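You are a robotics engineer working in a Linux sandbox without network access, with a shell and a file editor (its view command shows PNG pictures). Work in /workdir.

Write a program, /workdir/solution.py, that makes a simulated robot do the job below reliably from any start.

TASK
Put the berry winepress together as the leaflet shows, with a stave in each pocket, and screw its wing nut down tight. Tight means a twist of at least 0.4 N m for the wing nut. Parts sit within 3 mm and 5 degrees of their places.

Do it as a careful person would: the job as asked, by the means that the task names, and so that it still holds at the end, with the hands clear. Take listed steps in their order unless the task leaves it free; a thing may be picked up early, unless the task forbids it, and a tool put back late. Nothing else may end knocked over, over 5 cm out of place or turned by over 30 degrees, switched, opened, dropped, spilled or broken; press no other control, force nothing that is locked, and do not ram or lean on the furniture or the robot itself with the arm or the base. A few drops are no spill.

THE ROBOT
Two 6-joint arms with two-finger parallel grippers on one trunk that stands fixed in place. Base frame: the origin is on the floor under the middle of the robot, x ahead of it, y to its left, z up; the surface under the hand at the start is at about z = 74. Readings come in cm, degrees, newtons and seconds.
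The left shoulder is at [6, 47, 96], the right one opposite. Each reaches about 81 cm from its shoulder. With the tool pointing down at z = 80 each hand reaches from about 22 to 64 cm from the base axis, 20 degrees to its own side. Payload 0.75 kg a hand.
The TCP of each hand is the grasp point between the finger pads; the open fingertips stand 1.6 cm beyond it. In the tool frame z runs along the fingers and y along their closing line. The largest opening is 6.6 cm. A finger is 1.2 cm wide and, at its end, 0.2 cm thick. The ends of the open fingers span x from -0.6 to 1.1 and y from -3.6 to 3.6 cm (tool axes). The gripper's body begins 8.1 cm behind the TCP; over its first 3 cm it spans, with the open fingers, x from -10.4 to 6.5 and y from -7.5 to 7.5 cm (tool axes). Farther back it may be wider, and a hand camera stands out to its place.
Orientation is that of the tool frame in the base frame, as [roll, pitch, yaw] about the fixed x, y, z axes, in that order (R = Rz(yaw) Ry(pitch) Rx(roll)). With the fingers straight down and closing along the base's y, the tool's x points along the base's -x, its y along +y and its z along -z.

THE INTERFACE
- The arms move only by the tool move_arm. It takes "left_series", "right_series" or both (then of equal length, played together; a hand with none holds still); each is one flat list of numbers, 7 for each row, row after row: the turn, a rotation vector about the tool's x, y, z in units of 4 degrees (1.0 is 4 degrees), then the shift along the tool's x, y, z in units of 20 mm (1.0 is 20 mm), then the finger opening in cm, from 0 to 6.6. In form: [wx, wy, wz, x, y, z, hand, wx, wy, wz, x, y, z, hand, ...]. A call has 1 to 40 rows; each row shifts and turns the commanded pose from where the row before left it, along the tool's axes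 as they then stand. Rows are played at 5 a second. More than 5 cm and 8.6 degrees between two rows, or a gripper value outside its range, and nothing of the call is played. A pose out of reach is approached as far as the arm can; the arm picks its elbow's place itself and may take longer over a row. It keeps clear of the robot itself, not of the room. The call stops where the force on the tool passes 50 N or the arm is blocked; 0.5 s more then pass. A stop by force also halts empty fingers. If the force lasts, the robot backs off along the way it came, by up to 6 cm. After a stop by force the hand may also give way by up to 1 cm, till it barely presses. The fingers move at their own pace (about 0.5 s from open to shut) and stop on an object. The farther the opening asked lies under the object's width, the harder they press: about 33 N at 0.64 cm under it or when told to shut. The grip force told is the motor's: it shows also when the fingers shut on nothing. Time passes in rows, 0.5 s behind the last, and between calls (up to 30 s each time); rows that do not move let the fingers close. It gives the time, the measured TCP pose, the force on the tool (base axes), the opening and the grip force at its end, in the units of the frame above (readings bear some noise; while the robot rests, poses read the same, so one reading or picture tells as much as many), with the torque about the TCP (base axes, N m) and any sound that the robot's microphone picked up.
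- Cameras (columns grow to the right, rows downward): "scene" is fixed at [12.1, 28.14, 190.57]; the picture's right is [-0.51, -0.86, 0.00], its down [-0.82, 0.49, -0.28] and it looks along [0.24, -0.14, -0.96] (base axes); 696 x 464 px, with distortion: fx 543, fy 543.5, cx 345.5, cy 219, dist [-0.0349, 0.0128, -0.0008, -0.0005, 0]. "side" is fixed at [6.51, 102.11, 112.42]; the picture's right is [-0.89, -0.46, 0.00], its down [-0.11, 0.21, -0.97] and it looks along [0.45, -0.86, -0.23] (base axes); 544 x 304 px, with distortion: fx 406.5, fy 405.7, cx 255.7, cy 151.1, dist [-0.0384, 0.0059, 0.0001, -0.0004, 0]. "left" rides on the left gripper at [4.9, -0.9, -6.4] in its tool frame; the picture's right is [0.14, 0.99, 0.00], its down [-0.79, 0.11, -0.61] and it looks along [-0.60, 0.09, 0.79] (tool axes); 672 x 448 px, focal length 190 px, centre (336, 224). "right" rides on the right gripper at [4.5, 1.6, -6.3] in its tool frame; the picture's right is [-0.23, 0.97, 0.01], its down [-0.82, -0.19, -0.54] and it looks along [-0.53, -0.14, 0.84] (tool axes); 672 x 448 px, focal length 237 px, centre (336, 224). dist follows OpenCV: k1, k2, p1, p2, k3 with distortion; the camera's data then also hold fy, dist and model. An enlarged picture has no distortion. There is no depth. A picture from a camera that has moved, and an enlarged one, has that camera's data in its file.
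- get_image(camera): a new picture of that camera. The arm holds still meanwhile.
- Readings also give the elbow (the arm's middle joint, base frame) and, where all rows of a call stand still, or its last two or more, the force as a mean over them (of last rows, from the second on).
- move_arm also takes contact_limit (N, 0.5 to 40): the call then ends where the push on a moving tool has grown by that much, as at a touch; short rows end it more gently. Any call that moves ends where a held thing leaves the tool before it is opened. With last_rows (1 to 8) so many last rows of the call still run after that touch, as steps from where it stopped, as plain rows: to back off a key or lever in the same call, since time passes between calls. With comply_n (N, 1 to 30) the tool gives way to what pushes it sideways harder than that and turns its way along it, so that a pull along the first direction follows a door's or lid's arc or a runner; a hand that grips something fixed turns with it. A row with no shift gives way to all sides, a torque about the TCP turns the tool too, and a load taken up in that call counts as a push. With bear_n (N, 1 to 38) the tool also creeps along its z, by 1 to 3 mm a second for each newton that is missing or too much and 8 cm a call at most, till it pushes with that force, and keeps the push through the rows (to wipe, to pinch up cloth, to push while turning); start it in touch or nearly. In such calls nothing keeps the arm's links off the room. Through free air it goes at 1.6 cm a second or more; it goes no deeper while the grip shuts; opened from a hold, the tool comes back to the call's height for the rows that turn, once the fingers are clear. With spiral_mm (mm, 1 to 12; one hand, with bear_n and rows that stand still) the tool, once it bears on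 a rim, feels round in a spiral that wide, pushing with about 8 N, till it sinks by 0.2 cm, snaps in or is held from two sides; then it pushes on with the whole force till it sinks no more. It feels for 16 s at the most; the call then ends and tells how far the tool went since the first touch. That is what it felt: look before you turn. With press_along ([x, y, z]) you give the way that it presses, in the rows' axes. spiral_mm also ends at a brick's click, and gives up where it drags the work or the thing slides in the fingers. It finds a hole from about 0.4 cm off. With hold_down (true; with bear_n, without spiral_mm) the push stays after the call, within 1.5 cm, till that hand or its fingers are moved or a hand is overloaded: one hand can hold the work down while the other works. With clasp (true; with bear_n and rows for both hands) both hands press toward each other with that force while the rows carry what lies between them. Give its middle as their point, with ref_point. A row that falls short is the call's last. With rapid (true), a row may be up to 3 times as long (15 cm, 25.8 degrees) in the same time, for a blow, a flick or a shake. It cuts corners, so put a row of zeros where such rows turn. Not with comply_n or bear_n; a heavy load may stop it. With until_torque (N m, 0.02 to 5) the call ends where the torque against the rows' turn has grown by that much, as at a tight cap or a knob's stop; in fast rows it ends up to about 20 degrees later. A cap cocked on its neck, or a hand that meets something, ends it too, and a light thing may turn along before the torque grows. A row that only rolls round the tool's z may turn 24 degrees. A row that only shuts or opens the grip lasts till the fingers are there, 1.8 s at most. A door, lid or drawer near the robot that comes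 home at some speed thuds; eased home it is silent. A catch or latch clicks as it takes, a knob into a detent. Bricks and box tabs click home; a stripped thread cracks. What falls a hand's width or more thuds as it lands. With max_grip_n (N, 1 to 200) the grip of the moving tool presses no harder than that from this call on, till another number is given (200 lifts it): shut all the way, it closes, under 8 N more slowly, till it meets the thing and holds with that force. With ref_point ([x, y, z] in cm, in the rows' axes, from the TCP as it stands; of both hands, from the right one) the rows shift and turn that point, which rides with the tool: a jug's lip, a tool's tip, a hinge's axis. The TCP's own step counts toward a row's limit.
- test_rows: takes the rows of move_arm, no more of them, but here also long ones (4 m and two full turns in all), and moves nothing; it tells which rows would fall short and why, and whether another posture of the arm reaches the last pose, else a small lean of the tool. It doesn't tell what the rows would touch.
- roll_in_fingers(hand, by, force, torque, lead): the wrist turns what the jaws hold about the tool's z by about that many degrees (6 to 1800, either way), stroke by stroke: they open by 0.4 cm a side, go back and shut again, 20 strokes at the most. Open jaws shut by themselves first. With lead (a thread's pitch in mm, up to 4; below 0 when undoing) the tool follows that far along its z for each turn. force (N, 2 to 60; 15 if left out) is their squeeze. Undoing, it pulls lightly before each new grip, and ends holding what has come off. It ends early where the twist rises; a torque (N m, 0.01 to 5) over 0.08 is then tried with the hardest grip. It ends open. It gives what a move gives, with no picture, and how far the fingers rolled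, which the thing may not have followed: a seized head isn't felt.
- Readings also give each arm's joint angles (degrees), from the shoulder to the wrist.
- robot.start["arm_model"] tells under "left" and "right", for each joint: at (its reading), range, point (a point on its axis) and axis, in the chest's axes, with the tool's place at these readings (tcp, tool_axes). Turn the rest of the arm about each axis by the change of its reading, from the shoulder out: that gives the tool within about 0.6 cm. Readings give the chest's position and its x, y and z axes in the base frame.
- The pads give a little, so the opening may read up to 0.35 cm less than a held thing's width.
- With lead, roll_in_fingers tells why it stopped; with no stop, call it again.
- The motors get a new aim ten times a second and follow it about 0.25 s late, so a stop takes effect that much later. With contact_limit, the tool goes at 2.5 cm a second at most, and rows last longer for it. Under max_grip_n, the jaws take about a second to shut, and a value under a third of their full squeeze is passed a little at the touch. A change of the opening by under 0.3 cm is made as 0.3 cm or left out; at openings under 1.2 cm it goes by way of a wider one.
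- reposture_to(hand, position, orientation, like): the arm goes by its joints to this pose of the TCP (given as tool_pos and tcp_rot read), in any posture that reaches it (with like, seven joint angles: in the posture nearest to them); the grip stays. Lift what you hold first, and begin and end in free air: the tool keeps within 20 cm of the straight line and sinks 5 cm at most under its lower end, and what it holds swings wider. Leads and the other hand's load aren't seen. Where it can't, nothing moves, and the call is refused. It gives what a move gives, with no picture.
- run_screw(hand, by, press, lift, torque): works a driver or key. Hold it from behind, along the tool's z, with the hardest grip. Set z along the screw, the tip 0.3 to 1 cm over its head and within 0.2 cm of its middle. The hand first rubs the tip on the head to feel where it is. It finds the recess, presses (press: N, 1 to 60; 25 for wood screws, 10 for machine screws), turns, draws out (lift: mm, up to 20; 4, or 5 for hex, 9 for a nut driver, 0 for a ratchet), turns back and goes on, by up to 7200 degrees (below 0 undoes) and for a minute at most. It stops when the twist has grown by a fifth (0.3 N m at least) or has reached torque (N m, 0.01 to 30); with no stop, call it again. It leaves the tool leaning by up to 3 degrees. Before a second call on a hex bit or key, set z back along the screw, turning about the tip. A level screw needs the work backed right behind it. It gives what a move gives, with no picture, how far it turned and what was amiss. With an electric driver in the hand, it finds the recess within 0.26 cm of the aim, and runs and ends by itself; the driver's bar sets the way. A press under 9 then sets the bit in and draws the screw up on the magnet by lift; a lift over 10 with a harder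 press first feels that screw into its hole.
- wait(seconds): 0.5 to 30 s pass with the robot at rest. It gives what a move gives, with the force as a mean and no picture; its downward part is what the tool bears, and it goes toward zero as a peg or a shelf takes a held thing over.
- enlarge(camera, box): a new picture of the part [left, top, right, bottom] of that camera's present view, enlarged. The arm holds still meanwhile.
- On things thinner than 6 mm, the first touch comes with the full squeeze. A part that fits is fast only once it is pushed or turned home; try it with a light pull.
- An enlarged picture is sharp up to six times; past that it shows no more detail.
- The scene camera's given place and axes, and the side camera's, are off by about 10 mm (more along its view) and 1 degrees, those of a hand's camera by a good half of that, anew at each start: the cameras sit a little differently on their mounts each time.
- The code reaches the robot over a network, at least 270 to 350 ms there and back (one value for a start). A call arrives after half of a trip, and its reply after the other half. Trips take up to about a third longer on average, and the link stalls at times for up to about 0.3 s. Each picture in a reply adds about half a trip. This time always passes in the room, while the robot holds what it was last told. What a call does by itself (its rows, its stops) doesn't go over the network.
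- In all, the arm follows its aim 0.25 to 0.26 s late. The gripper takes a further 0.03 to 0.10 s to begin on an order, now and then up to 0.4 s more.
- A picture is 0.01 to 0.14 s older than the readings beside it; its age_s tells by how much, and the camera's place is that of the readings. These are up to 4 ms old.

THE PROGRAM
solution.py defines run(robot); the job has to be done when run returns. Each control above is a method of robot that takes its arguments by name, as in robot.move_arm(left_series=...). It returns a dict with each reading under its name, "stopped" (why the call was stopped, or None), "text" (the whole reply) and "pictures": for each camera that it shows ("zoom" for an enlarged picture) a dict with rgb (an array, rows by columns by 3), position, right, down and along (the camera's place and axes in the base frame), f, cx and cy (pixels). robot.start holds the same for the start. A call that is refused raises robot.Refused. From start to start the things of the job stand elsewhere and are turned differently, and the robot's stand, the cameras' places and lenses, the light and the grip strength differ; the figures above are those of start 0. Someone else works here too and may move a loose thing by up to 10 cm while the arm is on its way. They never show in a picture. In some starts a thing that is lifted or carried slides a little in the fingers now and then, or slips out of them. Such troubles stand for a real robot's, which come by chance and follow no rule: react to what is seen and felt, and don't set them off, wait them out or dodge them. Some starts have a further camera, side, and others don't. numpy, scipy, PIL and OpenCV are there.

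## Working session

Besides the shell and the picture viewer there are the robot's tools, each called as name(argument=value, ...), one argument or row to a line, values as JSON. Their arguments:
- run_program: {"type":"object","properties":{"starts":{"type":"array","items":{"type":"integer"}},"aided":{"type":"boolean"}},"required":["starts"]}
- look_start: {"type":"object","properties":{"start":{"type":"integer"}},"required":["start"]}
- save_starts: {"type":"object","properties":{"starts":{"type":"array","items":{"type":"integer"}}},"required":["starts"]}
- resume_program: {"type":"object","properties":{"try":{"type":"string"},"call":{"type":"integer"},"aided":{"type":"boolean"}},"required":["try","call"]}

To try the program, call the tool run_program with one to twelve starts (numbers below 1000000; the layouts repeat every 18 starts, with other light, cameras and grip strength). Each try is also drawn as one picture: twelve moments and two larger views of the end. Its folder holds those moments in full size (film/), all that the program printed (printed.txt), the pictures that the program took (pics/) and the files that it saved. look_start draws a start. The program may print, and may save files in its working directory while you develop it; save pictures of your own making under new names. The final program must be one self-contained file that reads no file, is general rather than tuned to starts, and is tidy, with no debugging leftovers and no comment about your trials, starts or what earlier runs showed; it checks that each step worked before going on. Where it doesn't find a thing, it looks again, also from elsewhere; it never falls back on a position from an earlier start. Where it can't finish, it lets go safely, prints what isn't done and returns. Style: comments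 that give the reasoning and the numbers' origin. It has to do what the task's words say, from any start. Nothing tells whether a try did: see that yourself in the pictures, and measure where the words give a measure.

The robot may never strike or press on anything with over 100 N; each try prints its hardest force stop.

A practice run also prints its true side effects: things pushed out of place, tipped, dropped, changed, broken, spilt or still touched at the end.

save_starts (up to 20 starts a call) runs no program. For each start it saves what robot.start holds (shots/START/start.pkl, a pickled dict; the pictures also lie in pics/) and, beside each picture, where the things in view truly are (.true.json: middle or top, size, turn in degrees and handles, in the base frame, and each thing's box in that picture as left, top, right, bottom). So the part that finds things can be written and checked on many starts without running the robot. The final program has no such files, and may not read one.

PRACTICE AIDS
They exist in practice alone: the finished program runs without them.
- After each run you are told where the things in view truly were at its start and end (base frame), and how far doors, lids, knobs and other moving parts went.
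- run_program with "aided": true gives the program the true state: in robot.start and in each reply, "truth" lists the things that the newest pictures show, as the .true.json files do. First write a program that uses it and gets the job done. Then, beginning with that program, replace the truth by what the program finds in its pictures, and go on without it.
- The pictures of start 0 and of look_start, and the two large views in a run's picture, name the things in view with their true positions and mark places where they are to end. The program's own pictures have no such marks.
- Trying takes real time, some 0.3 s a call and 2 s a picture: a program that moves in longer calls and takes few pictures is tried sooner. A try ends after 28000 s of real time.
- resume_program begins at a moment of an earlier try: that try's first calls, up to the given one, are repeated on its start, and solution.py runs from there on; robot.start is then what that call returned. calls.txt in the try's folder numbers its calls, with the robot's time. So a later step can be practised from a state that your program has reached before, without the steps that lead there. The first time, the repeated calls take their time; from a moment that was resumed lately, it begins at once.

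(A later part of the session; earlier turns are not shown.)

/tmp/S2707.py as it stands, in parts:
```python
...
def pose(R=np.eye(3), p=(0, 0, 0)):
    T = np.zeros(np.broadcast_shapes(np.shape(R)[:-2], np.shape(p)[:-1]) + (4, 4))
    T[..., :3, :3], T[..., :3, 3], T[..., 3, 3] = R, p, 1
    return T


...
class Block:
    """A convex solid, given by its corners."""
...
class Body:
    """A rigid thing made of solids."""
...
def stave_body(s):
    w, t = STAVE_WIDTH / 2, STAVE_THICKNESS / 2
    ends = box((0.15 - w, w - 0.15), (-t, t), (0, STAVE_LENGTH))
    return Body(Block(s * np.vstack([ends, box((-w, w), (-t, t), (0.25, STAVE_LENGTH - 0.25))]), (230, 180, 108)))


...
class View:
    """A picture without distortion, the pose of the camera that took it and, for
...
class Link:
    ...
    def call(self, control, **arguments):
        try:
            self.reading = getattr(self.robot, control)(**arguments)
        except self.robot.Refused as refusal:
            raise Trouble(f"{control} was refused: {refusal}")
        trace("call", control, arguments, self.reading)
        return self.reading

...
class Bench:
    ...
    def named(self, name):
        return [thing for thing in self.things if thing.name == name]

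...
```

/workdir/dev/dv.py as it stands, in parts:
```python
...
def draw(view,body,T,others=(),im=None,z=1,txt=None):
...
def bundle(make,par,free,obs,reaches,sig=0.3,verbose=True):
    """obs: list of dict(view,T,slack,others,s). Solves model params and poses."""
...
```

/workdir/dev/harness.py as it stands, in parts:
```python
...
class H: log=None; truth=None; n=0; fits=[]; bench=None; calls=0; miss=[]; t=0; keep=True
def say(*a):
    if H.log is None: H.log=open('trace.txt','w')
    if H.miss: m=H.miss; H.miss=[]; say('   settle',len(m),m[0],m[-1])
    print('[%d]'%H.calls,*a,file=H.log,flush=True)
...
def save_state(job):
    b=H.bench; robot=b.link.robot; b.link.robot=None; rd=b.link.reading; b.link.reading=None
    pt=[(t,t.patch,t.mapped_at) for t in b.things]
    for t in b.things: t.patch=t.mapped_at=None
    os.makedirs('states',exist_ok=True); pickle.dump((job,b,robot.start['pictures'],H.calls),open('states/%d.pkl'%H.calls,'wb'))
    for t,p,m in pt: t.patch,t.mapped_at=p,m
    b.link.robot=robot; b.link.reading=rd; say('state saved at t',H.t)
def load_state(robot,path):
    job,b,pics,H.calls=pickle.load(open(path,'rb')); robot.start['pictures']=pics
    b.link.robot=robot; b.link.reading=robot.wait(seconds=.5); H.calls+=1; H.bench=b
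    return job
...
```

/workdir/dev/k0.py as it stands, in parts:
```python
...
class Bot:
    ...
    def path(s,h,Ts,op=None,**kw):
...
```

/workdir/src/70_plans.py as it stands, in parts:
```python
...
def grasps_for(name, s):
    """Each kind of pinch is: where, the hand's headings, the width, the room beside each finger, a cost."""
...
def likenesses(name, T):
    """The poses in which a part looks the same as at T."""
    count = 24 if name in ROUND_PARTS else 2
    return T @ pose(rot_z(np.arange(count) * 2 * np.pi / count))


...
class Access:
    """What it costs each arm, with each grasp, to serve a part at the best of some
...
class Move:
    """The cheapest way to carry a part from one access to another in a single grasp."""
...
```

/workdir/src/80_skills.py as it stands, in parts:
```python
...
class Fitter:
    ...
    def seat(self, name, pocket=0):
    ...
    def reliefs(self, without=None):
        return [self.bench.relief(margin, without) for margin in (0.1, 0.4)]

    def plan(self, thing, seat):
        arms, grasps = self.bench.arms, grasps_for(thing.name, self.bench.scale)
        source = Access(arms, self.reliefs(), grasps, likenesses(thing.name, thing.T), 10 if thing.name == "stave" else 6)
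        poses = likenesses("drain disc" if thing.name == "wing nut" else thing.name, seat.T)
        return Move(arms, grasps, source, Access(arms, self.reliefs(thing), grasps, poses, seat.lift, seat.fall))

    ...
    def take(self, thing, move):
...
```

```bash
cd /workdir && cat src/70_plans.py src/80_skills.py dev/harness.py dev/dv.py dev/ed.py solution.py show.py mont.py build.py
```

```text
# --------------------------------------------------------------------------
# Plans: which hand takes a part, and how.  An upright hand reaches only 60 cm,
# less than most of the work lies away, so the hands mostly lean.
# --------------------------------------------------------------------------

PAD = np.array([0.25, 0.0, 0.85])      # the middle of the fingers' last 1.5 cm, where they pinch


class Grasp:
    """A pinch over the point (x, y) of a part, with the fingertips down to the
    height z.  The hand points toward heading, tilt from the vertical, with its
    camera below it or, rolled, above.  T is the tool's pose in the part's frame."""

    def __init__(self, place, heading, tilt, rolled, width, gap, cost):
        R = rot_z(heading) @ rot_y(np.pi - tilt) @ rot_z(np.pi * rolled)
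        lowest = ((box((-0.6, 0.9), [0], [TIP]) - PAD) @ R[2]).min()
        self.T = pose(R, place - lowest * UP) @ pose(p=-PAD)
        self.width, self.opening = width, min(width + 2 * gap, WIDE)
        self.release = min(width + 0.5, self.opening)
        # From above the hand, the camera sees less of what the fingers hold.
        self.cost = cost + ((tilt - 25 * DEG) / (30 * DEG)) ** 2 + rolled * (0.5 + tilt / (12 * DEG))
        trace("grasp", self, (round(heading / DEG), round(tilt / DEG), rolled, round(width, 1)))


def grasps_for(name, s):
    """Each kind of pinch is: where, the hand's headings, the width, the room beside each finger, a cost."""
    kinds = {
        "drain disc": [((0, 0, 0.5), [0], 2.6, 0.8, 0)],
        "pressing plate": [((0, 0, 2.2), [0], 3.6, 0.8, 0)],
        "spacer block": [((0, 0, 1.0), [0], 5.2, 0.8, 0)],
        "thrust collar": [((0, 0, 0.24), [0], 3.2, 0.8, 0)],
        "wing nut": [((0, 0, 0.7), [0], 3.0, 0.8, 0)],
        "hoop": [((0, 5.8, 1.9), [0, 180], 0.5, 0.7, 0)],
        "stave": [((0, 0, 6.3), [0], STAVE_THICKNESS, 0.6, 0), ((0, 0, 6.7), [90], STAVE_WIDTH, 0.28, 1)],
    }[name]
    return [Grasp(s * np.array(place), heading * DEG, tilt * DEG, rolled, s * width, gap, cost)
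            for place, headings, width, gap, cost in kinds
            for heading, tilt, rolled in product(headings, (0, 12, 24, 33, 41, 48, 54), (0, 1))]


def likenesses(name, T):
    """The poses in which a part looks the same as at T."""
    count = 24 if name in ROUND_PARTS else 2
    return T @ pose(rot_z(np.arange(count) * 2 * np.pi / count))


def strain(q):
    """A cost that grows toward the limits of the postures.  Near the straight elbow
    there is no reach left for corrections, so that limit counts from farther off."""
    room = np.minimum(q - LOWEST, HIGHEST - q) / DEG
    cost = (np.exp(-np.maximum(room, 0) / [10, 4, 18, 15, 15, 8]) * [2, 2, 6, 2, 3, 2]).sum(-1)
    return np.where((room > [3, 1, 5, 5, 3, 4]).all(-1), cost + (q[..., 3] / 2) ** 2, np.inf)


class Access:
    """What it costs each arm, with each grasp, to serve a part at the best of some
    poses.  The hand has to reach lift cm above them too.  When putting down, it may
    let go up to fall cm early where the fingers have no room."""

    def __init__(self, arms, reliefs, grasps, poses, lift, fall=None):
        costs, falls = np.zeros((2, len(arms), len(grasps), len(poses)))
        tools = poses @ np.array([grasp.T for grasp in grasps])[:, None]
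        for a, arm in enumerate(arms):
            costs[a] = np.maximum(strain(arm.posture(tools)), strain(arm.posture(shifted(tools, lift * UP))))
            for g, grasp in enumerate(grasps):
                k = np.flatnonzero(np.isfinite(costs[a, g]))
                points = arm.hand.points(grasp.opening if fall is None else grasp.release)
                tight, roomy = (relief.depth(tools[g, k], points) + 0.1 for relief in reliefs)
                falls[a, g, k] = np.clip(roomy, 0, fall or 0)
                costs[a, g, k] += np.where(tight > (fall or 0), np.inf, 1.5 * (roomy > (fall or 0)) + falls[a, g, k])
        best = costs.argmin(-1)
        self.cost, self.pose = costs.min(-1), poses[best]
        self.fall = np.take_along_axis(falls, best[..., None], -1)[..., 0]


class Move:
    """The cheapest way to carry a part from one access to another in a single grasp."""

    def __init__(self, arms, grasps, source, target):
        costs = source.cost + target.cost + [grasp.cost for grasp in grasps]
        best = np.unravel_index(costs.argmin(), costs.shape)
        self.cost, self.arm, self.grasp = costs[best], arms[best[0]], grasps[best[1]]
        self.source, self.target, self.fall = source.pose[best], target.pose[best], target.fall[best]
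# --------------------------------------------------------------------------
# Skills: taking a part, seeing how it sits in the fingers, putting it in.
# --------------------------------------------------------------------------


class Seat:
    """Where a part is to go: its pose there, the height above that at which it first
    meets its counterpart, the height from which it comes straight down, and the
    greatest height from which it may be left to slide home."""

    def __init__(self, T, entry, lift, fall):
        self.T, self.entry, self.lift, self.fall = T, entry, lift, fall


class Fitter:
    def __init__(self, bench):
        self.bench = bench

    def seat(self, name, pocket=0):
        s, base = self.bench.scale, self.bench.base.T
        if name == "stave":
            T = base @ pose(rot_z((18 + 36 * pocket) * DEG)) @ pose(rot_z(90 * DEG), (s * POCKET_RADIUS, 0, s * POCKET_FLOOR))
            return Seat(T, s * (DECK - POCKET_FLOOR), s * STAVE_LENGTH + 2, 1.0)
        if name == "hoop":
            return Seat(shifted(base, s * (POCKET_FLOOR + STAVE_LENGTH - 1.3) * UP), 1.3 * s, 8, 0.3)
        height = {"drain disc": 0, "pressing plate": 1.8, "spacer block": 5.4, "thrust collar": 8.0, "wing nut": 9.2}[name]
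        entry = s * (SPINDLE_TOP - DECK - height)
        return Seat(shifted(base, s * (DECK + height) * UP), entry, entry + 2, 2.0)

    def reliefs(self, without=None):
        return [self.bench.relief(margin, without) for margin in (0.1, 0.4)]

    def plan(self, thing, seat):
        arms, grasps = self.bench.arms, grasps_for(thing.name, self.bench.scale)
        source = Access(arms, self.reliefs(), grasps, likenesses(thing.name, thing.T), 10 if thing.name == "stave" else 6)
        poses = likenesses("drain disc" if thing.name == "wing nut" else thing.name, seat.T)
        return Move(arms, grasps, source, Access(arms, self.reliefs(thing), grasps, poses, seat.lift, seat.fall))

    def watch(self, arm):
        """Parks an arm out of the other's reach, with its camera on the press."""
        place = arm.shoulder * [1, 0.9, 1] + [24, 0, 10]
        sight = apply(self.bench.base.T, 12 * UP) - place
        tilt = np.arctan2(norm(sight[:2]), -sight[2]) - 5 * DEG
        q = arm.posture(pose(rot_z(bearing(sight)) @ rot_y(np.pi - tilt), place))
        if norm(q - arm.goal) > 0.05:
            self.bench.travel(arm, q, 3)
            arm.fingers(WIDE)

    def rise(self, arm):
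        """Lifts the hand straight up until it and its load are clear of everything."""
        T, points = arm.tool(arm.goal), arm.hand.points(arm.width())
        if arm.load is not None:
            points = np.vstack([points, apply(arm.hold, arm.load.body.points)])
        heights = np.arange(0, max(self.bench.relief(1.6).depth(T, points), 0) + 2.5, 0.5)
        reachable = np.logical_and.accumulate(leeway(arm.posture(shifted(T, heights[:, None] * UP))) > -3 * DEG)
        arm.line(shifted(T, heights[reachable].max(initial=0) * UP))

    def take(self, thing, move):
        bench, arm, grasp = self.bench, move.arm, move.grasp
        self.watch(bench.other(arm))
        thing.T, arm.opening = move.source, WIDE
        T = thing.T @ grasp.T
        height = max(bench.relief(1.6).depth(T, arm.hand.points(WIDE)) + 2, 4)
        bench.travel(arm, arm.posture(shifted(T, height * UP)))
        view = arm.view(surroundings(thing.body, thing.T, 1.5))
        others = bench.scenery(view, thing)
        lean = 0.02 if thing.name == "stave" else 0.004
        slack = [0.6, 0.6, 0.15, lean, lean, 0 if thing.name in ROUND_PARTS else 0.06]
        fit = refine([view], thing.body, sweep(view, thing.body, thing.T, 1.0, others)[1], slack, others, prior=thing.T)
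        trace("fit", "take", [view], thing.body, fit, others)
        trace("  moved by", untwist(inv(thing.T) @ fit.T))
        if fit.score < 0.35:
            raise Trouble(f"the {thing.name} is not where it was")
        thing.T = fit.T
        T = thing.T @ grasp.T
        arm.opening = grasp.opening
        arm.line(shifted(T, 2.2 * UP))
        arm.settle(shifted(T, 2.2 * UP), PAD, 0.12)
        arm.line(T, 0.5)
        arm.settle(T, PAD, 0.12)
        width = arm.fingers(0)
        trace("  gripped", width, grasp.width, arm.miss(T, PAD))
        if not -0.45 < width - grasp.width < 0.3:
            raise Trouble(f"the fingers missed the {thing.name}")
        hold = inv(arm.tool()) @ thing.T
        arm.load, arm.hold = thing, shifted(hold, -apply(hold @ grasp.T, PAD) * [0, 1, 0])
        arm.line(shifted(T, 2 * UP), 0.4)
        self.rise(arm)

    def inspect_hold(self, arm):
        """Measures how the load sits in the fingers, with the cameras of both hands."""
        bench, thing, tool = self.bench, arm.load, arm.tool()
        T = tool @ arm.hold
        views = [camera.view(surroundings(thing.body, T, 1.5)) for camera in (arm, bench.other(arm))]
        others = bench.scenery(views[0], thing)
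        slack = about(inv(arm.hold) @ pose(p=PAD), [0.4, 0.1, 0.4, 0.04, 0.1, 0.04])
        for used in (views[:1], views[1:], views):
            fit = refine(used, thing.body, T, slack, others, (24, 16, 12, 8, 5, 3, 2, 2))
            trace("  slid", untwist(pose(p=-PAD) @ inv(tool) @ fit.T @ inv(arm.hold) @ pose(p=PAD)) / [1, 1, 1, DEG, DEG, DEG], round(fit.score, 2))
        trace("fit", "hold", views, thing.body, fit, others)
        if fit.score < 0.3:
            raise Trouble(f"the {thing.name} is not seen in the fingers")
        arm.hold = inv(tool) @ fit.T

    def put(self, move, seat):
        bench, arm, thing = self.bench, move.arm, move.arm.load

        def tool_at(height):
            return shifted(move.target, height * UP) @ inv(arm.hold)

        bench.travel(arm, arm.posture(tool_at(seat.lift)))
        self.inspect_hold(arm)
        foot = arm.hold[:3, 3]
        arm.line(tool_at(seat.lift - 0.8))
        arm.settle(tool_at(seat.lift - 0.8), foot, 0.15)
        arm.line(tool_at(seat.entry + 0.4), 0.6)
        arm.settle(tool_at(seat.entry + 0.4), foot)
        for height in (seat.entry - 0.7, move.fall):
            arm.line(tool_at(height), 0.3)
            trace("  down", round(height, 2), arm.miss(tool_at(height), foot), arm.link.reading[arm.name + "_force"])
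        self.inspect_hold(arm)
        arm.fingers(move.grasp.release)
        arm.load, thing.T = None, move.target
        self.rise(arm)
        arm.fingers(WIDE)
        views = [camera.view(surroundings(thing.body, thing.T, 1.5)) for camera in (arm, bench.other(arm))]
        others = bench.scenery(views[0], thing)
        fit = refine(views, thing.body, thing.T, [0.2, 0.2, 0.5, 0.04, 0.04, 0.04], others, (24, 16, 12, 8, 5, 3, 2, 2))
        trace("fit", "check", views, thing.body, fit, others)
        trace("  sits", untwist(inv(thing.T) @ fit.T) / [1, 1, 1, DEG, DEG, DEG])
# development wrapper: runs src with a trace that logs and draws
import sys; sys.path.insert(0,'/workdir/dev')
import dv, time, traceback
from dv import *
class H: log=None; truth=None; n=0; fits=[]; bench=None; calls=0; miss=[]; t=0; keep=True
def say(*a):
    if H.log is None: H.log=open('trace.txt','w')
    if H.miss: m=H.miss; H.miss=[]; say('   settle',len(m),m[0],m[-1])
    print('[%d]'%H.calls,*a,file=H.log,flush=True)
def trace(kind,*a):
    if kind=='picture':
        H.calls+=1
        if a[1].get('truth'): H.truth=a[1]['truth']
    elif kind=='call':
        H.calls+=1; r=a[2]; H.t=r['time_s']
        extra=[l for l in r['text'].split('\n') if not l.startswith(('left_','right_','time_s','chest','left joints','right joints'))]
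        if r['stopped'] or extra: say('!!',a[0],r['stopped'],extra,[r[h+'_force'] for h in SHOULDERS])
    elif kind=='fit':
        tag,views,body,fit,others=a; H.n+=1; os.makedirs('fits',exist_ok=True)
        name=([k for k,b in H.bench.kit.items() if b is body]+['?'])[0]
        say('  fit',H.n,tag,name,'%.2f'%fit.score,fit.count,fit.T[:3,3],'yaw %.1f lean %.1f'%(yaw_of(fit.T)/DEG,lean_of(fit.T)/DEG),'sd',fit.spread[:3])
        ims=[cv2.resize(draw(v,body,fit.T,others,txt='%d %s %.2f'%(H.n,tag,fit.score)),(672,448)) for v in views]
        cv2.imwrite('fits/%03d.jpg'%H.n,np.hstack(ims)[...,::-1])
        if H.keep: pickle.dump(dict(tag=tag,name=name,s=H.bench.scale,T=fit.T,others=others,views=[(dict(rgb=v.rgb,f=v.f,cx=v.middle[0]+.5,cy=v.middle[1]+.5),v.T,v.q) for v in views]),open('fits/%03d.pkl'%H.n,'wb'))
    elif kind=='miss': H.miss.append(a[0])
    elif kind=='candidate': pass
    elif kind=='grasp': a[0].tag=a[1]
    elif kind=='travel':
        if a[1]>0: say('  travel',a[0].name,'crowding %.1f'%a[1],a[2:])
    elif kind=='calibrated':
        x=a[0]; say('calibrated',x[:3],'yaw %.1f scale %.4f left %.2f n %d'%(x[3]/DEG,x[4],a[1],a[2]))
        for e in x[5:].reshape(2,-1): say('   ',e[:6]/DEG,e[6:9],e[9:12]/DEG,e[12:15],e[15:]/DEG)
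    elif kind=='state': save_state(a[0])
    else: say(kind,*a)
dv.trace=trace
def save_state(job):
    b=H.bench; robot=b.link.robot; b.link.robot=None; rd=b.link.reading; b.link.reading=None
    pt=[(t,t.patch,t.mapped_at) for t in b.things]
    for t in b.things: t.patch=t.mapped_at=None
    os.makedirs('states',exist_ok=True); pickle.dump((job,b,robot.start['pictures'],H.calls),open('states/%d.pkl'%H.calls,'wb'))
    for t,p,m in pt: t.patch,t.mapped_at=p,m
    b.link.robot=robot; b.link.reading=rd; say('state saved at t',H.t)
def load_state(robot,path):
    job,b,pics,H.calls=pickle.load(open(path,'rb')); robot.start['pictures']=pics
    b.link.robot=robot; b.link.reading=robot.wait(seconds=.5); H.calls+=1; H.bench=b
    return job
def guarded(f):
    def run(robot):
        try: f(robot)
        except Exception: say(traceback.format_exc()); print('EXC',traceback.format_exc()[-150:])
    return run
import sys; sys.path.insert(0,'/workdir')
import pickle, os
import build
open('/tmp/S%d.py'%os.getpid(),'w').write(build.build()); exec(compile(build.build(),'/tmp/S%d.py'%os.getpid(),'exec'))
from mont import mont
np.set_printoptions(precision=2,suppress=True,linewidth=220)
def camT(c):
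    R=np.stack([c['right'],c['down'],c['along']],1); u,_,v=np.linalg.svd(R); return pose(u@v,c['position'])
def draw(view,body,T,others=(),im=None,z=1,txt=None):
    if im is None: im=cv2.resize((255*(view.rgb/255.)**.75).astype(np.uint8),None,fx=z,fy=z,interpolation=cv2.INTER_CUBIC)
    o=Outline(view,body,T,others,1500)
    if len(o):
        g,w=o.offsets(view,2)
        for p,gi,wi in zip(o.pixels,g,w):
            c=(0,255,255) if abs(gi)<1.5 and wi>.3 else (255,255,0)
            cv2.circle(im,tuple(int(round(v)) for v in ((p+.5)*z-.5)*16),12,c,-1,cv2.LINE_AA,4)
    if txt: cv2.putText(im,txt,(5,22),0,.7,(255,255,255),2)
    return im
def render(view,things,step=2):
    px=np.mgrid[0:view.size[1]:step,0:view.size[0]:step][::-1].transpose(1,2,0).astype(float)
    c=cast(things,view.T[:3,3],view.rays(px.reshape(-1,2)))[1]
    return cv2.resize(np.nan_to_num(c).reshape(px.shape[0],px.shape[1],3).clip(0,255).astype(np.uint8),tuple(view.size),interpolation=0)
def bundle(make,par,free,obs,reaches,sig=0.3,verbose=True):
    """obs: list of dict(view,T,slack,others,s). Solves model params and poses."""
    for reach in reaches:
        n=len(free); Hs=np.eye(n)/sig**2; gs=np.zeros(n); keep=[]; cache={}
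        for o in obs:
            s=o.get('s',1)
            if s not in cache:
                cache[s]=(make(par,s),[make({**par,k:par[k]+1e-5},s) for k in free])
            body,alts=cache[s]; v=o['view']; T=o['T']
            ol=Outline(v,body,T,o.get('others',()),3000)
            if len(ol)<12: keep.append(None); continue
            eye=apply(inv(T),v.T[:3,3]); allp=body.edges(eye)[0]
            from scipy.spatial import cKDTree
            idx=cKDTree(allp).query(ol.local)[1]
            gap,worth=ol.offsets(v,reach)
            depth=(apply(T,ol.local)-v.T[:3,3])@v.T[:3,2]; skew=(ol.normals*(ol.pixels-v.middle)).sum(1)
            pull=np.c_[ol.normals*v.f,-skew]/depth[:,None]@v.T[:3,:3].T@T[:3,:3]
            J=np.c_[pull,np.cross(ol.local,pull)]
            K=[]
            for a in alts:
                ap=a.edges(eye)[0]
                K.append(((ap[idx]-ol.local)/1e-5*pull).sum(1) if len(ap)==len(allp) else 0*gap)
            K=np.array(K).T.reshape(len(gap),n)
            w=worth/(1+(gap/(.4*reach))**2)**2
            A=J.T@(J*w[:,None])+np.diag(1/np.array(o['slack'])**2); B=J.T@(K*w[:,None]); Ai=np.linalg.inv(A); g=J.T@(w*gap)
            Hs+=K.T@(K*w[:,None])-B.T@Ai@B; gs+=K.T@(w*gap)-B.T@Ai@g; keep.append((Ai,B,g)); o['score']=((abs(gap)<1.5)&(worth>.3)).mean()
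        d=np.linalg.solve(Hs,gs) if n else np.zeros(0)
        for k,x in zip(free,d): par[k]+=x
        for o,kp in zip(obs,keep):
            if kp: o['T']=o['T']@twist(kp[0]@(kp[2]-kp[1]@d))
    if verbose:
        sd=np.sqrt(np.diag(np.linalg.inv(Hs)))
        print(' '.join('%s=%.3f(%d)'%(k,par[k],1000*e) for k,e in zip(free,sd)),'score %.3f'%np.mean([o.get('score',0) for o in obs]))
    return par
def plot(series,size=(1200,170),title=''):
    W,H=size; im=np.full((H,W,3),255,np.uint8); S=[np.asarray(s,float) for s in series]
    lo=min(s.min() for s in S); hi=max(s.max() for s in S)+1e-9
    for s,c in zip(S,[(200,0,0),(0,0,220),(0,150,0),(200,120,0),(120,0,160),(0,0,0)]):
        p=np.c_[np.linspace(10,W-10,len(s)),H-8-(s-lo)/(hi-lo)*(H-16)].astype(np.int32); cv2.polylines(im,[p],False,c,1,cv2.LINE_AA)
        for x in p: cv2.circle(im,tuple(int(v) for v in x),2,c,-1)
    cv2.putText(im,'%s %.2f..%.2f'%(title,lo,hi),(5,14),0,.45,(0,0,0),1); im[-1]=0
    return im
def trace(*a): pass
import json
def shot(s):
    d=pickle.load(open(f'/workdir/shots/{s}/start.pkl','rb')); p=dict(d['pictures']['scene'])
    K=np.array([[p['f'],0,p['cx']-.5],[0,p.get('fy',p['f']),p['cy']-.5],[0,0,1]]); K2=K.copy(); K2[1,1]=p['f']
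    if 'dist' in p: p['rgb']=cv2.undistort(p['rgb'],K,np.array(p['dist'],float),None,K2)
    return View(p,camT(p)),json.load(open(f'/workdir/shots/{s}/pics/000_scene.true.json'))['things']
import glob
def sub(prefix,*pairs):
    p=glob.glob(f'/workdir/src/{prefix}*.py')[0] if prefix[0].isdigit() else '/workdir/'+prefix
    s=open(p).read()
    for a,b in zip(pairs[::2],pairs[1::2]):
        assert s.count(a)==1,(s.count(a),a)
        s=s.replace(a,b)
    open(p,'w').write(s)
def cut(prefix,start,end,new):
    p=glob.glob(f'/workdir/src/{prefix}*.py')[0] if prefix[0].isdigit() else '/workdir/'+prefix
    s=open(p).read(); assert s.count(start)==1,(s.count(start),start)
    i=s.index(start); j=s.index(end,i+1) if end else len(s)
    open(p,'w').write(s[:i]+new+s[j:])
import sys; sys.path.insert(0,'/workdir/dev')
from harness import *
@guarded
def run(robot):
    b=H.bench=Bench(robot); b.survey(); b.link.call('wait',seconds=.5); save_state(None)
    for t in robot.start['truth']:
        d=[apply(x.T,x.body.centre)-t['centre'] for x in b.named(t['name']) if x.T is not None]
        say(t['name'],min(d,key=norm) if d else None)
import sys; from mont import mont
import cv2,numpy as np
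run=sys.argv[1]; ims=[]
for n in sys.argv[2:]:
    im=cv2.imread(f'/workdir/runs/{run}/fits/{int(n):03d}.jpg')[...,::-1]
    ims+=[np.ascontiguousarray(im[:,i:i+672]) for i in range(0,im.shape[1],672)]
n=len(ims); mont(ims,'/tmp/a.png',2 if n<=4 else 3 if n in(5,6,9) else 4,1 if n<=2 else .8 if n<=4 else .65 if n<=6 else .55)
import sys
from PIL import Image
def mont(files,out,cols=2,scale=1.0):
    ims=[Image.open(f).convert('RGB') if isinstance(f,str) else Image.fromarray(f) for f in files]
    if scale!=1: ims=[i.resize((int(i.width*scale),int(i.height*scale)),Image.LANCZOS) for i in ims]
    w=max(i.width for i in ims);h=max(i.height for i in ims)
    rows=(len(ims)+cols-1)//cols
    im=Image.new('RGB',(w*cols,h*rows))
    for j,i in enumerate(ims): im.paste(i,((j%cols)*w,(j//cols)*h))
    im.save(out)
if __name__=='__main__':
    mont(sys.argv[4:],sys.argv[1],int(sys.argv[2]),float(sys.argv[3]))
import glob,sys
def build(pattern='/workdir/src/[0-9]*.py'):
    return '\n\n'.join(open(f).read() for f in sorted(glob.glob(pattern)))
if __name__=='__main__':
    open('/workdir/dev/S.py','w').write(build())
```

```bash
cd /workdir && cat > solution.py <<'EOF'
import sys; sys.path.insert(0,'/workdir/dev')
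from harness import *
@guarded
def run(robot):
    load_state(robot,'/workdir/runs/012_start1/states/71.pkl'); b=H.bench; F=Fitter(b)
    thing=b.named('drain disc')[0]; seat=F.seat('drain disc'); m=F.plan(thing,seat)
    say(m.arm.name,m.grasp.tag,m.cost,m.fall)
    F.take(thing,m); F.put(m,seat)
    b.link.call('wait',seconds=.5); save_state(None)
EOF
cat dev/t_plan.py; cat runs/012_start1/trace.txt | tail -32
```

```text
from harness import *
for run,n in (('012_start1',71),('012_start11',78)):
    job,b,_,_=pickle.load(open(f'/workdir/runs/{run}/states/{n}.pkl','rb')); F=Fitter(b); print(len(b.arms[0].hand.shut))
    for t in b.things:
        if t.name in LOOSE_PARTS and t.T is not None:
            t0=time.time(); m=F.plan(t,F.seat(t.name)); print(t.name,'%.1f'%m.cost,m.arm.name,m.grasp.tag,m.fall,'%.1fs'%(time.time()-t0))
    G=grasps_for('stave',b.scale); R=F.reliefs(); t0=time.time()
    S=[Access(b.arms,R,G,likenesses('stave',t.T),10) for t in b.named('stave')]
    P=[Access(b.arms,R,G,likenesses('stave',F.seat('stave',k).T),10,1.) for k in range(10)]
    for s in S: print(' '.join('%4.1f%s%s%2d%s'%(m.cost,m.arm.name[0],'FE'[m.grasp.tag[0]>0],m.grasp.tag[1],' r'[m.grasp.tag[2]]) if m.cost<99 else '    -    ' for m in [Move(b.arms,G,s,p) for p in P]))
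    print(time.time()-t0)
[56]   fit 24 calib base 0.76 700 [ 53.69 -10.32  72.67] yaw -4.8 lean 3.7 sd [0.07 0.03 0.06]
[58]   fit 25 calib base 0.82 700 [51.89 -9.32 73.1 ] yaw -3.9 lean 1.0 sd [0.02 0.02 0.05]
[60] calibrated [53.12 -9.12 74.3 ] yaw -7.6 scale 0.9601 left 0.50 n 22
[60]     [ 0.3  -0.3  -0.23 -0.53  0.44  1.56] [ 0.33 -0.72 -0.18] [ 0.13 -0.55  0.06] [ 0.03  0.06 -0.02] [-0.12  0.31  0.07]
[60]     [ 0.05 -0.31 -0.1   0.48 -0.94  3.76] [-0.02  0.84  0.6 ] [-0.21 -0.34  0.15] [-0.03 -0.06  0.02] [0.06 0.24 0.01]
[61]   fit 26 anchor base 0.78 700 [51.48 -8.12 72.54] yaw -8.4 lean 0.9 sd [0.08 0.02 0.19]
[62] leaflet 0.7824899
[63]   fit 27 examine full rack 0.86 700 [ 41.27 -32.48  73.99] yaw 62.4 lean 0.6 sd [0.03 0.05 0.14]
[64]   fit 28 examine full rack 0.69 700 [37.32 19.91 74.08] yaw 85.0 lean 0.3 sd [0.03 0.03 0.14]
[65]   fit 29 examine hoop 0.83 527 [58.5   7.33 74.36] yaw 0.0 lean 0.1 sd [0.08 0.02 0.19]
[66]   fit 30 examine pressing plate 0.61 347 [37.14  3.49 73.86] yaw 0.0 lean 0.1 sd [0.06 0.02 0.24]
[67]   fit 31 examine drain disc 0.82 235 [54.66 26.23 73.93] yaw -0.0 lean 0.0 sd [0.12 0.07 0.32]
[68]   fit 32 examine spacer block 0.88 156 [ 35.04 -52.17  73.96] yaw -0.0 lean 0.0 sd [0.09 0.19 0.44]
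[69]   fit 33 examine wing nut 0.98 180 [ 62.14 -48.34  74.22] yaw 109.6 lean 0.0 sd [0.43 0.21 0.78]
[70]   fit 34 examine thrust collar 0.86 125 [ 54.48 -24.76  73.71] yaw 0.0 lean 0.0 sd [0.41 0.23 1.1 ]
[71] state saved at t 225.1
[71] stave [0.13 0.12 0.11]
[71] stave [0.09 0.1  0.11]
[71] stave [0.05 0.17 0.11]
[71] stave [0.11 0.15 0.11]
[71] stave [0.08 0.12 0.11]
[71] stave [0.22 0.14 0.11]
[71] stave [0.23 0.13 0.11]
[71] stave [0.25 0.13 0.11]
[71] stave [0.17 0.13 0.11]
[71] stave [0.19 0.13 0.11]
[71] drain disc [0.12 0.15 0.07]
[71] pressing plate [0.14 0.18 0.13]
[71] spacer block [0.27 0.08 0.05]
[71] thrust collar [0.26 0.16 0.08]
[71] hoop [0.12 0.13 0.13]
[71] wing nut [0.3  0.2  0.14]
```

resume_program(
  try="012_start1",
  call=71,
  aided=true,
)

```text
start 1: the program ran to its end; ended at 294 s after 32 calls; force stops 0; side effects: none; picture: runs/013_start1/film.png
truly, at the start (base frame, cm): stave middle [37.8, 27.4, 78.8], turned 85.0 degrees; stave middle [37.5, 23.6, 78.8], turned 85.0 degrees; stave middle [37.2, 19.7, 78.8], turned -97.0 degrees; stave middle [36.8, 15.9, 78.8], turned 85.0 degrees; stave middle [36.5, 12.1, 78.8], turned 85.0 degrees; stave middle [44.5, -25.7, 78.8], turned 62.0 degrees; stave middle [42.7, -29.1, 78.8], turned 62.0 degrees; stave middle [40.9, -32.5, 78.8], turned 62.0 degrees; stave middle [39.2, -35.9, 78.8], turned 62.0 degrees; stave middle [37.4, -39.3, 78.8], turned -116.0 degrees; drain disc middle [54.4, 26.0, 75.1], turned 180.0 degrees; pressing plate middle [36.9, 3.3, 75.9], turned 47.0 degrees; spacer block middle [34.7, -52.1, 75.5], turned -76.0 degrees; thrust collar middle [54.0, -24.8, 74.8], turned -112.0 degrees; hoop middle [58.4, 7.2, 75.9], turned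 90.0 degrees; wing nut middle [61.8, -48.5, 75.8], turned -71.0 degrees
truly, at the end (base frame, cm): stave middle [37.8, 27.4, 78.8], turned 85.0 degrees; stave middle [37.5, 23.6, 78.8], turned 85.0 degrees; stave middle [37.2, 19.7, 78.8], turned -97.0 degrees; stave middle [36.8, 15.9, 78.8], turned 85.0 degrees; stave middle [36.5, 12.1, 78.8], turned 85.0 degrees; stave middle [44.5, -25.7, 78.8], turned 62.0 degrees; stave middle [42.7, -29.1, 78.8], turned 62.0 degrees; stave middle [40.9, -32.5, 78.8], turned 62.0 degrees; stave middle [39.2, -35.9, 78.8], turned 62.0 degrees; stave middle [37.4, -39.3, 78.8], turned -116.0 degrees; drain disc middle [52.9, -9.3, 80.5], turned -143.0 degrees; pressing plate middle [36.9, 3.3, 75.9], turned 47.0 degrees; spacer block middle [34.7, -52.1, 75.5], turned -76.0 degrees; thrust collar middle [54.0, -24.8, 74.8], turned -112.0 degrees; hoop middle [58.4, 7.2, 75.9], turned 90.0 degrees; wing nut middle [61.8, -48.5, 75.8], turned -71.0 degrees
```

```bash
cd /workdir && cat runs/013_start1/trace.txt; python3 show.py 013_start1 1 2 3 4
```

```text
[72] left (0, 48, 0, np.float64(2.5)) 5.63334976563361 0.0
[77]   fit 1 take drain disc 0.74 207 [54.48 26.08 74.32] yaw -90.0 lean 0.0 sd [0.02 0.01 0.02]
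[77]   moved by [ 0.06 -0.04  0.02  0.   -0.    0.  ]
[80]    settle 2 [-0.01  0.    0.2 ] [ 0.01 -0.02  0.16]
[80]   gripped 2.37 2.496139940152736 [ 0.09 -0.    0.14]
[85]   slid [ 0.03 -0.01 -0.01 -0.44 -0.1   0.5 ] 0.55
[85]   slid [ 0.05  0.01 -0.05 -0.02  0.1   0.02] 0.74
[85]   slid [ 0.06 -0.01 -0.06 -0.13 -0.04  0.14] 0.65
[85]   fit 2 hold drain disc 0.65 375 [53.18 -9.25 92.89] yaw -52.7 lean 1.2 sd [0.02 0.02 0.01]
[94]    settle 8 [-0.07 -0.02  0.02] [-0.    0.04 -0.01]
[94]   down 9.7 [-0.09 -0.12  0.46] [-2.0, 3.3, 3.5]
[95]   down 0.0 [0.01 0.   0.2 ] [-5.1, 4.9, 4.4]
[97]   slid [-0.01 -0.02 -0.01  0.03 -0.15 -0.05] 0.64
[97]   slid [ 0.   -0.01 -0.   -0.12  0.27  0.12] 0.68
[97]   slid [-0.   -0.02 -0.   -0.07  0.13  0.06] 0.66
[97]   fit 3 hold drain disc 0.66 341 [53.11 -9.12 79.89] yaw -52.9 lean 0.3 sd [0.02 0.02 0.01]
[102]   fit 4 check drain disc 0.96 230 [53.1  -9.16 79.73] yaw -52.6 lean 0.3 sd [0.01 0.04 0.02]
[102]   sits [ 0.02 -0.04  0.03  0.33  0.03 -0.  ]
[103] state saved at t 294.1
```

View /tmp/a.png

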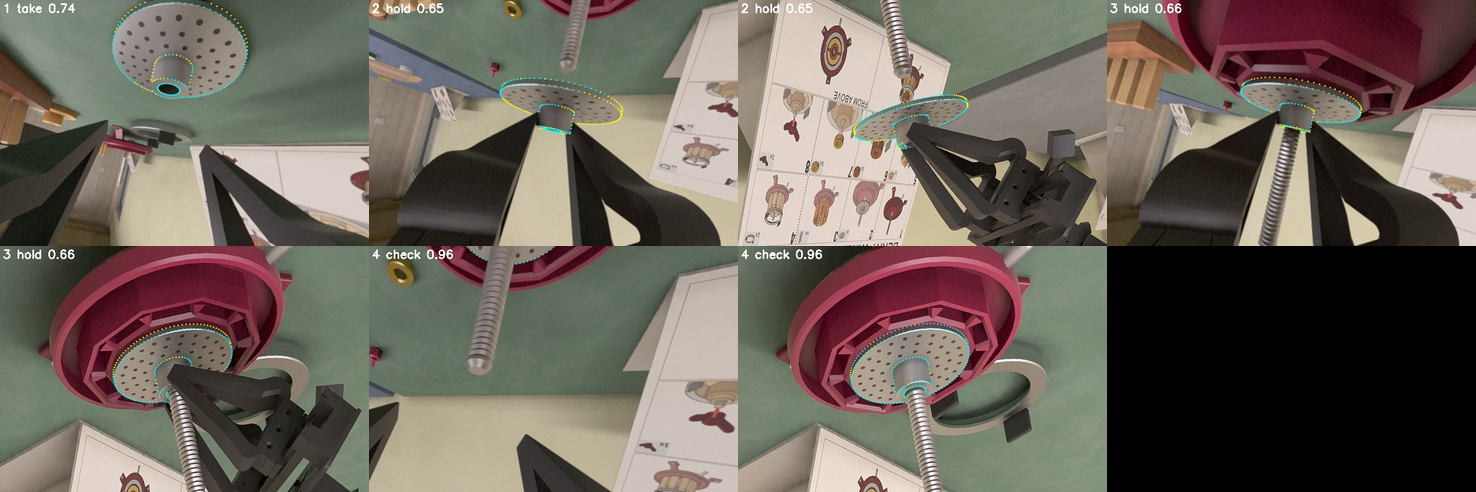

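```bash
cd /workdir && cat > solution.py <<'EOF'
import sys; sys.path.insert(0,'/workdir/dev')
from harness import *
from scipy.optimize import linear_sum_assignment
@guarded
def run(robot):
    load_state(robot,'/workdir/runs/013_start1/states/103.pkl'); b=H.bench; F=Fitter(b)
    staves=b.named('stave'); pockets=list(range(10)); G=grasps_for('stave',b.scale)
    while pockets:
        R=F.reliefs()
        S=[Access(b.arms,R,G,likenesses('stave',t.T),10) for t in staves]
        P=[Access(b.arms,R,G,likenesses('stave',F.seat('stave',k).T),10,1.) for k in pockets]
        M=[[Move(b.arms,G,s,p) for p in P] for s in S]
        C=np.minimum([[m.cost for m in r] for r in M],100); i,j=linear_sum_assignment(C); k=C[i,j].argmax(); i,j=i[k],j[k]
        m=M[i][j]; thing=staves.pop(i); p=pockets.pop(j)
        say('POCKET',p,m.arm.name,m.grasp.tag,m.cost,m.fall)
        F.take(thing,m); F.put(m,F.seat('stave',p))
        b.link.call('wait',seconds=.5); save_state(None)
EOF
tail -3 runs/013_start1/calls.txt | cut -c1-150
```

```text
101 292.0 s enlarge
102 292.4 s enlarge
103 294.1 s wait
```

resume_program(
  try="013_start1",
  call=103,
  aided=true,
)

```text
start 1: the program ran to its end; ended at 304 s after 3 calls; force stops 0; side effects: none; picture: runs/014_start1/film.png
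truly, at the start (base frame, cm): stave middle [37.8, 27.4, 78.8], turned 85.0 degrees; stave middle [37.5, 23.6, 78.8], turned 85.0 degrees; stave middle [37.2, 19.7, 78.8], turned -97.0 degrees; stave middle [36.8, 15.9, 78.8], turned 85.0 degrees; stave middle [36.5, 12.1, 78.8], turned 85.0 degrees; stave middle [44.5, -25.7, 78.8], turned 62.0 degrees; stave middle [42.7, -29.1, 78.8], turned 62.0 degrees; stave middle [40.9, -32.5, 78.8], turned 62.0 degrees; stave middle [39.2, -35.9, 78.8], turned 62.0 degrees; stave middle [37.4, -39.3, 78.8], turned -116.0 degrees; drain disc middle [54.4, 26.0, 75.1], turned 180.0 degrees; pressing plate middle [36.9, 3.3, 75.9], turned 47.0 degrees; spacer block middle [34.7, -52.1, 75.5], turned -76.0 degrees; thrust collar middle [54.0, -24.8, 74.8], turned -112.0 degrees; hoop middle [58.4, 7.2, 75.9], turned 90.0 degrees; wing nut middle [61.8, -48.5, 75.8], turned -71.0 degrees
truly, at the end (base frame, cm): stave middle [37.8, 27.4, 78.8], turned 85.0 degrees; stave middle [37.5, 23.6, 78.8], turned 85.0 degrees; stave middle [37.2, 19.7, 78.8], turned -97.0 degrees; stave middle [36.8, 15.9, 78.8], turned 85.0 degrees; stave middle [36.5, 12.1, 78.8], turned 85.0 degrees; stave middle [44.5, -25.7, 78.8], turned 62.0 degrees; stave middle [42.7, -29.1, 78.8], turned 62.0 degrees; stave middle [40.9, -32.5, 78.8], turned 62.0 degrees; stave middle [39.2, -35.9, 78.8], turned 62.0 degrees; stave middle [37.4, -39.3, 78.8], turned -116.0 degrees; drain disc middle [52.9, -9.3, 80.5], turned -143.0 degrees; pressing plate middle [36.9, 3.3, 75.9], turned 47.0 degrees; spacer block middle [34.7, -52.1, 75.5], turned -76.0 degrees; thrust collar middle [54.0, -24.8, 74.8], turned -112.0 degrees; hoop middle [58.4, 7.2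, 75.9], turned 90.0 degrees; wing nut middle [61.8, -48.5, 75.8], turned -71.0 degrees
EXC ^^^^^
  File "/tmp/S2881.py", line 1277, in take
    raise Trouble(f"the {thing.name} is not where it was")
dv.Trouble: the stave is not where it was
```

```bash
cd /workdir; cat runs/014_start1/trace.txt | head -70
```

```text
[104] POCKET 3 left (90, 41, 0, np.float64(2.3)) 7.485709852339115 0.0
[106]   fit 1 take stave 0.34 82 [37.22 19.8  75.1 ] yaw -95.5 lean 0.0 sd [0.05 0.14 0.08]
[106]   moved by [ 0.08 -0.03  0.03 -0.    0.   -0.01]
[106] Traceback (most recent call last):
  File "/workdir/dev/harness.py", line 49, in run
    try: f(robot)
         ~^^^^^^^
  File "solution.py", line 16, in run
    F.take(thing,m); F.put(m,F.seat('stave',p))
    ~~~~~~^^^^^^^^^
  File "/tmp/S2881.py", line 1277, in take
    raise Trouble(f"the {thing.name} is not where it was")
dv.Trouble: the stave is not where it was
```

```bash
cd /workdir && python3 show.py 014_start1 1
```

```text
(no output)
```

View /tmp/a.png

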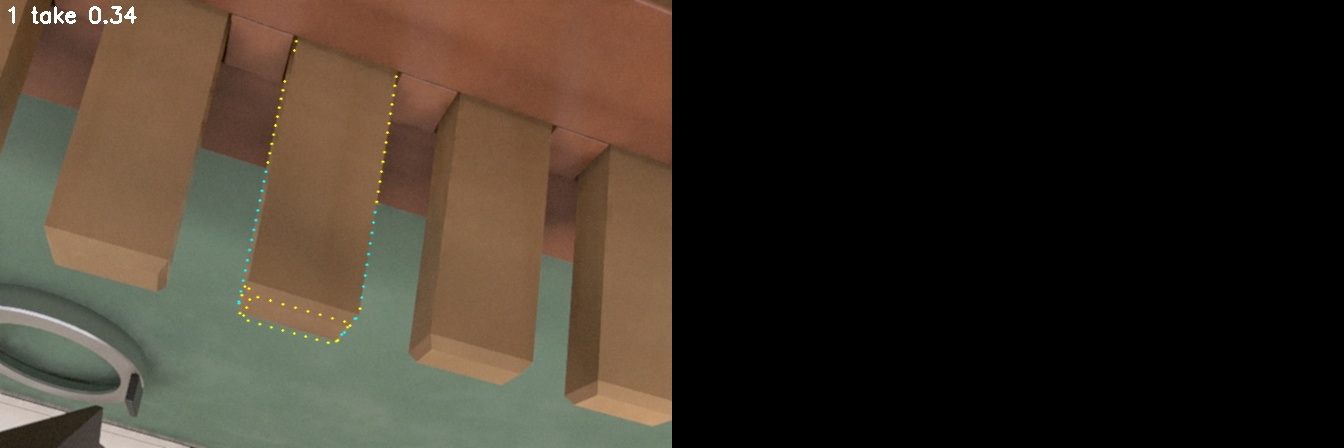

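```bash
cd /workdir && cat >> dev/dv.py <<'EOF'
def loadfit(run,n):
    d=pickle.load(open(f'/workdir/runs/{run}/fits/{n:03d}.pkl','rb')); d['views']=[View(*v) for v in d['views']]; return d
EOF
cat > dev/m_stave.py <<'EOF'
from dv import *
d=loadfit('014_start1',1); s=d['s']
def make(p,s):
    w,t=p['w']/2,p['t']/2
    ends=box((p['cx']-w,w-p['cx']),(p['cy']-t,t-p['cy']),(0,8))
    return Body(Block(s*np.vstack([ends,box((-w,w),(-t,t),(p['cz'],8-p['cz']))]),(230,180,108)))
par=dict(w=2.4,t=.9,cx=.15,cy=.15,cz=.25)
v=d['views'][0]
others=[o for o in d['others'] if len(o[0].points)!=len(stave_body(s).points)]
obs=[dict(view=v,T=d['T']@pose(p=(k*4*s,0,0)),slack=[.1,.1,.1,.02,.02,.03],others=others,s=s) for k in (-2,-1,0,1,2)]
bundle(make,par,[],obs,(12,8,5)); bundle(make,par,['cx','cy','cz','t'],obs,(5,5,3,3,2,2),.1)
im=None
for o in obs: im=draw(v,make(par,s),o['T'],others,im,2)
cv2.imwrite('/tmp/a.png',im[350:,:,::-1])
EOF
cd dev && python3 m_stave.py
```

```text
 score 0.500
cx=0.140(10) cy=0.139(14) cz=0.260(9) t=0.891(26) score 0.501
```

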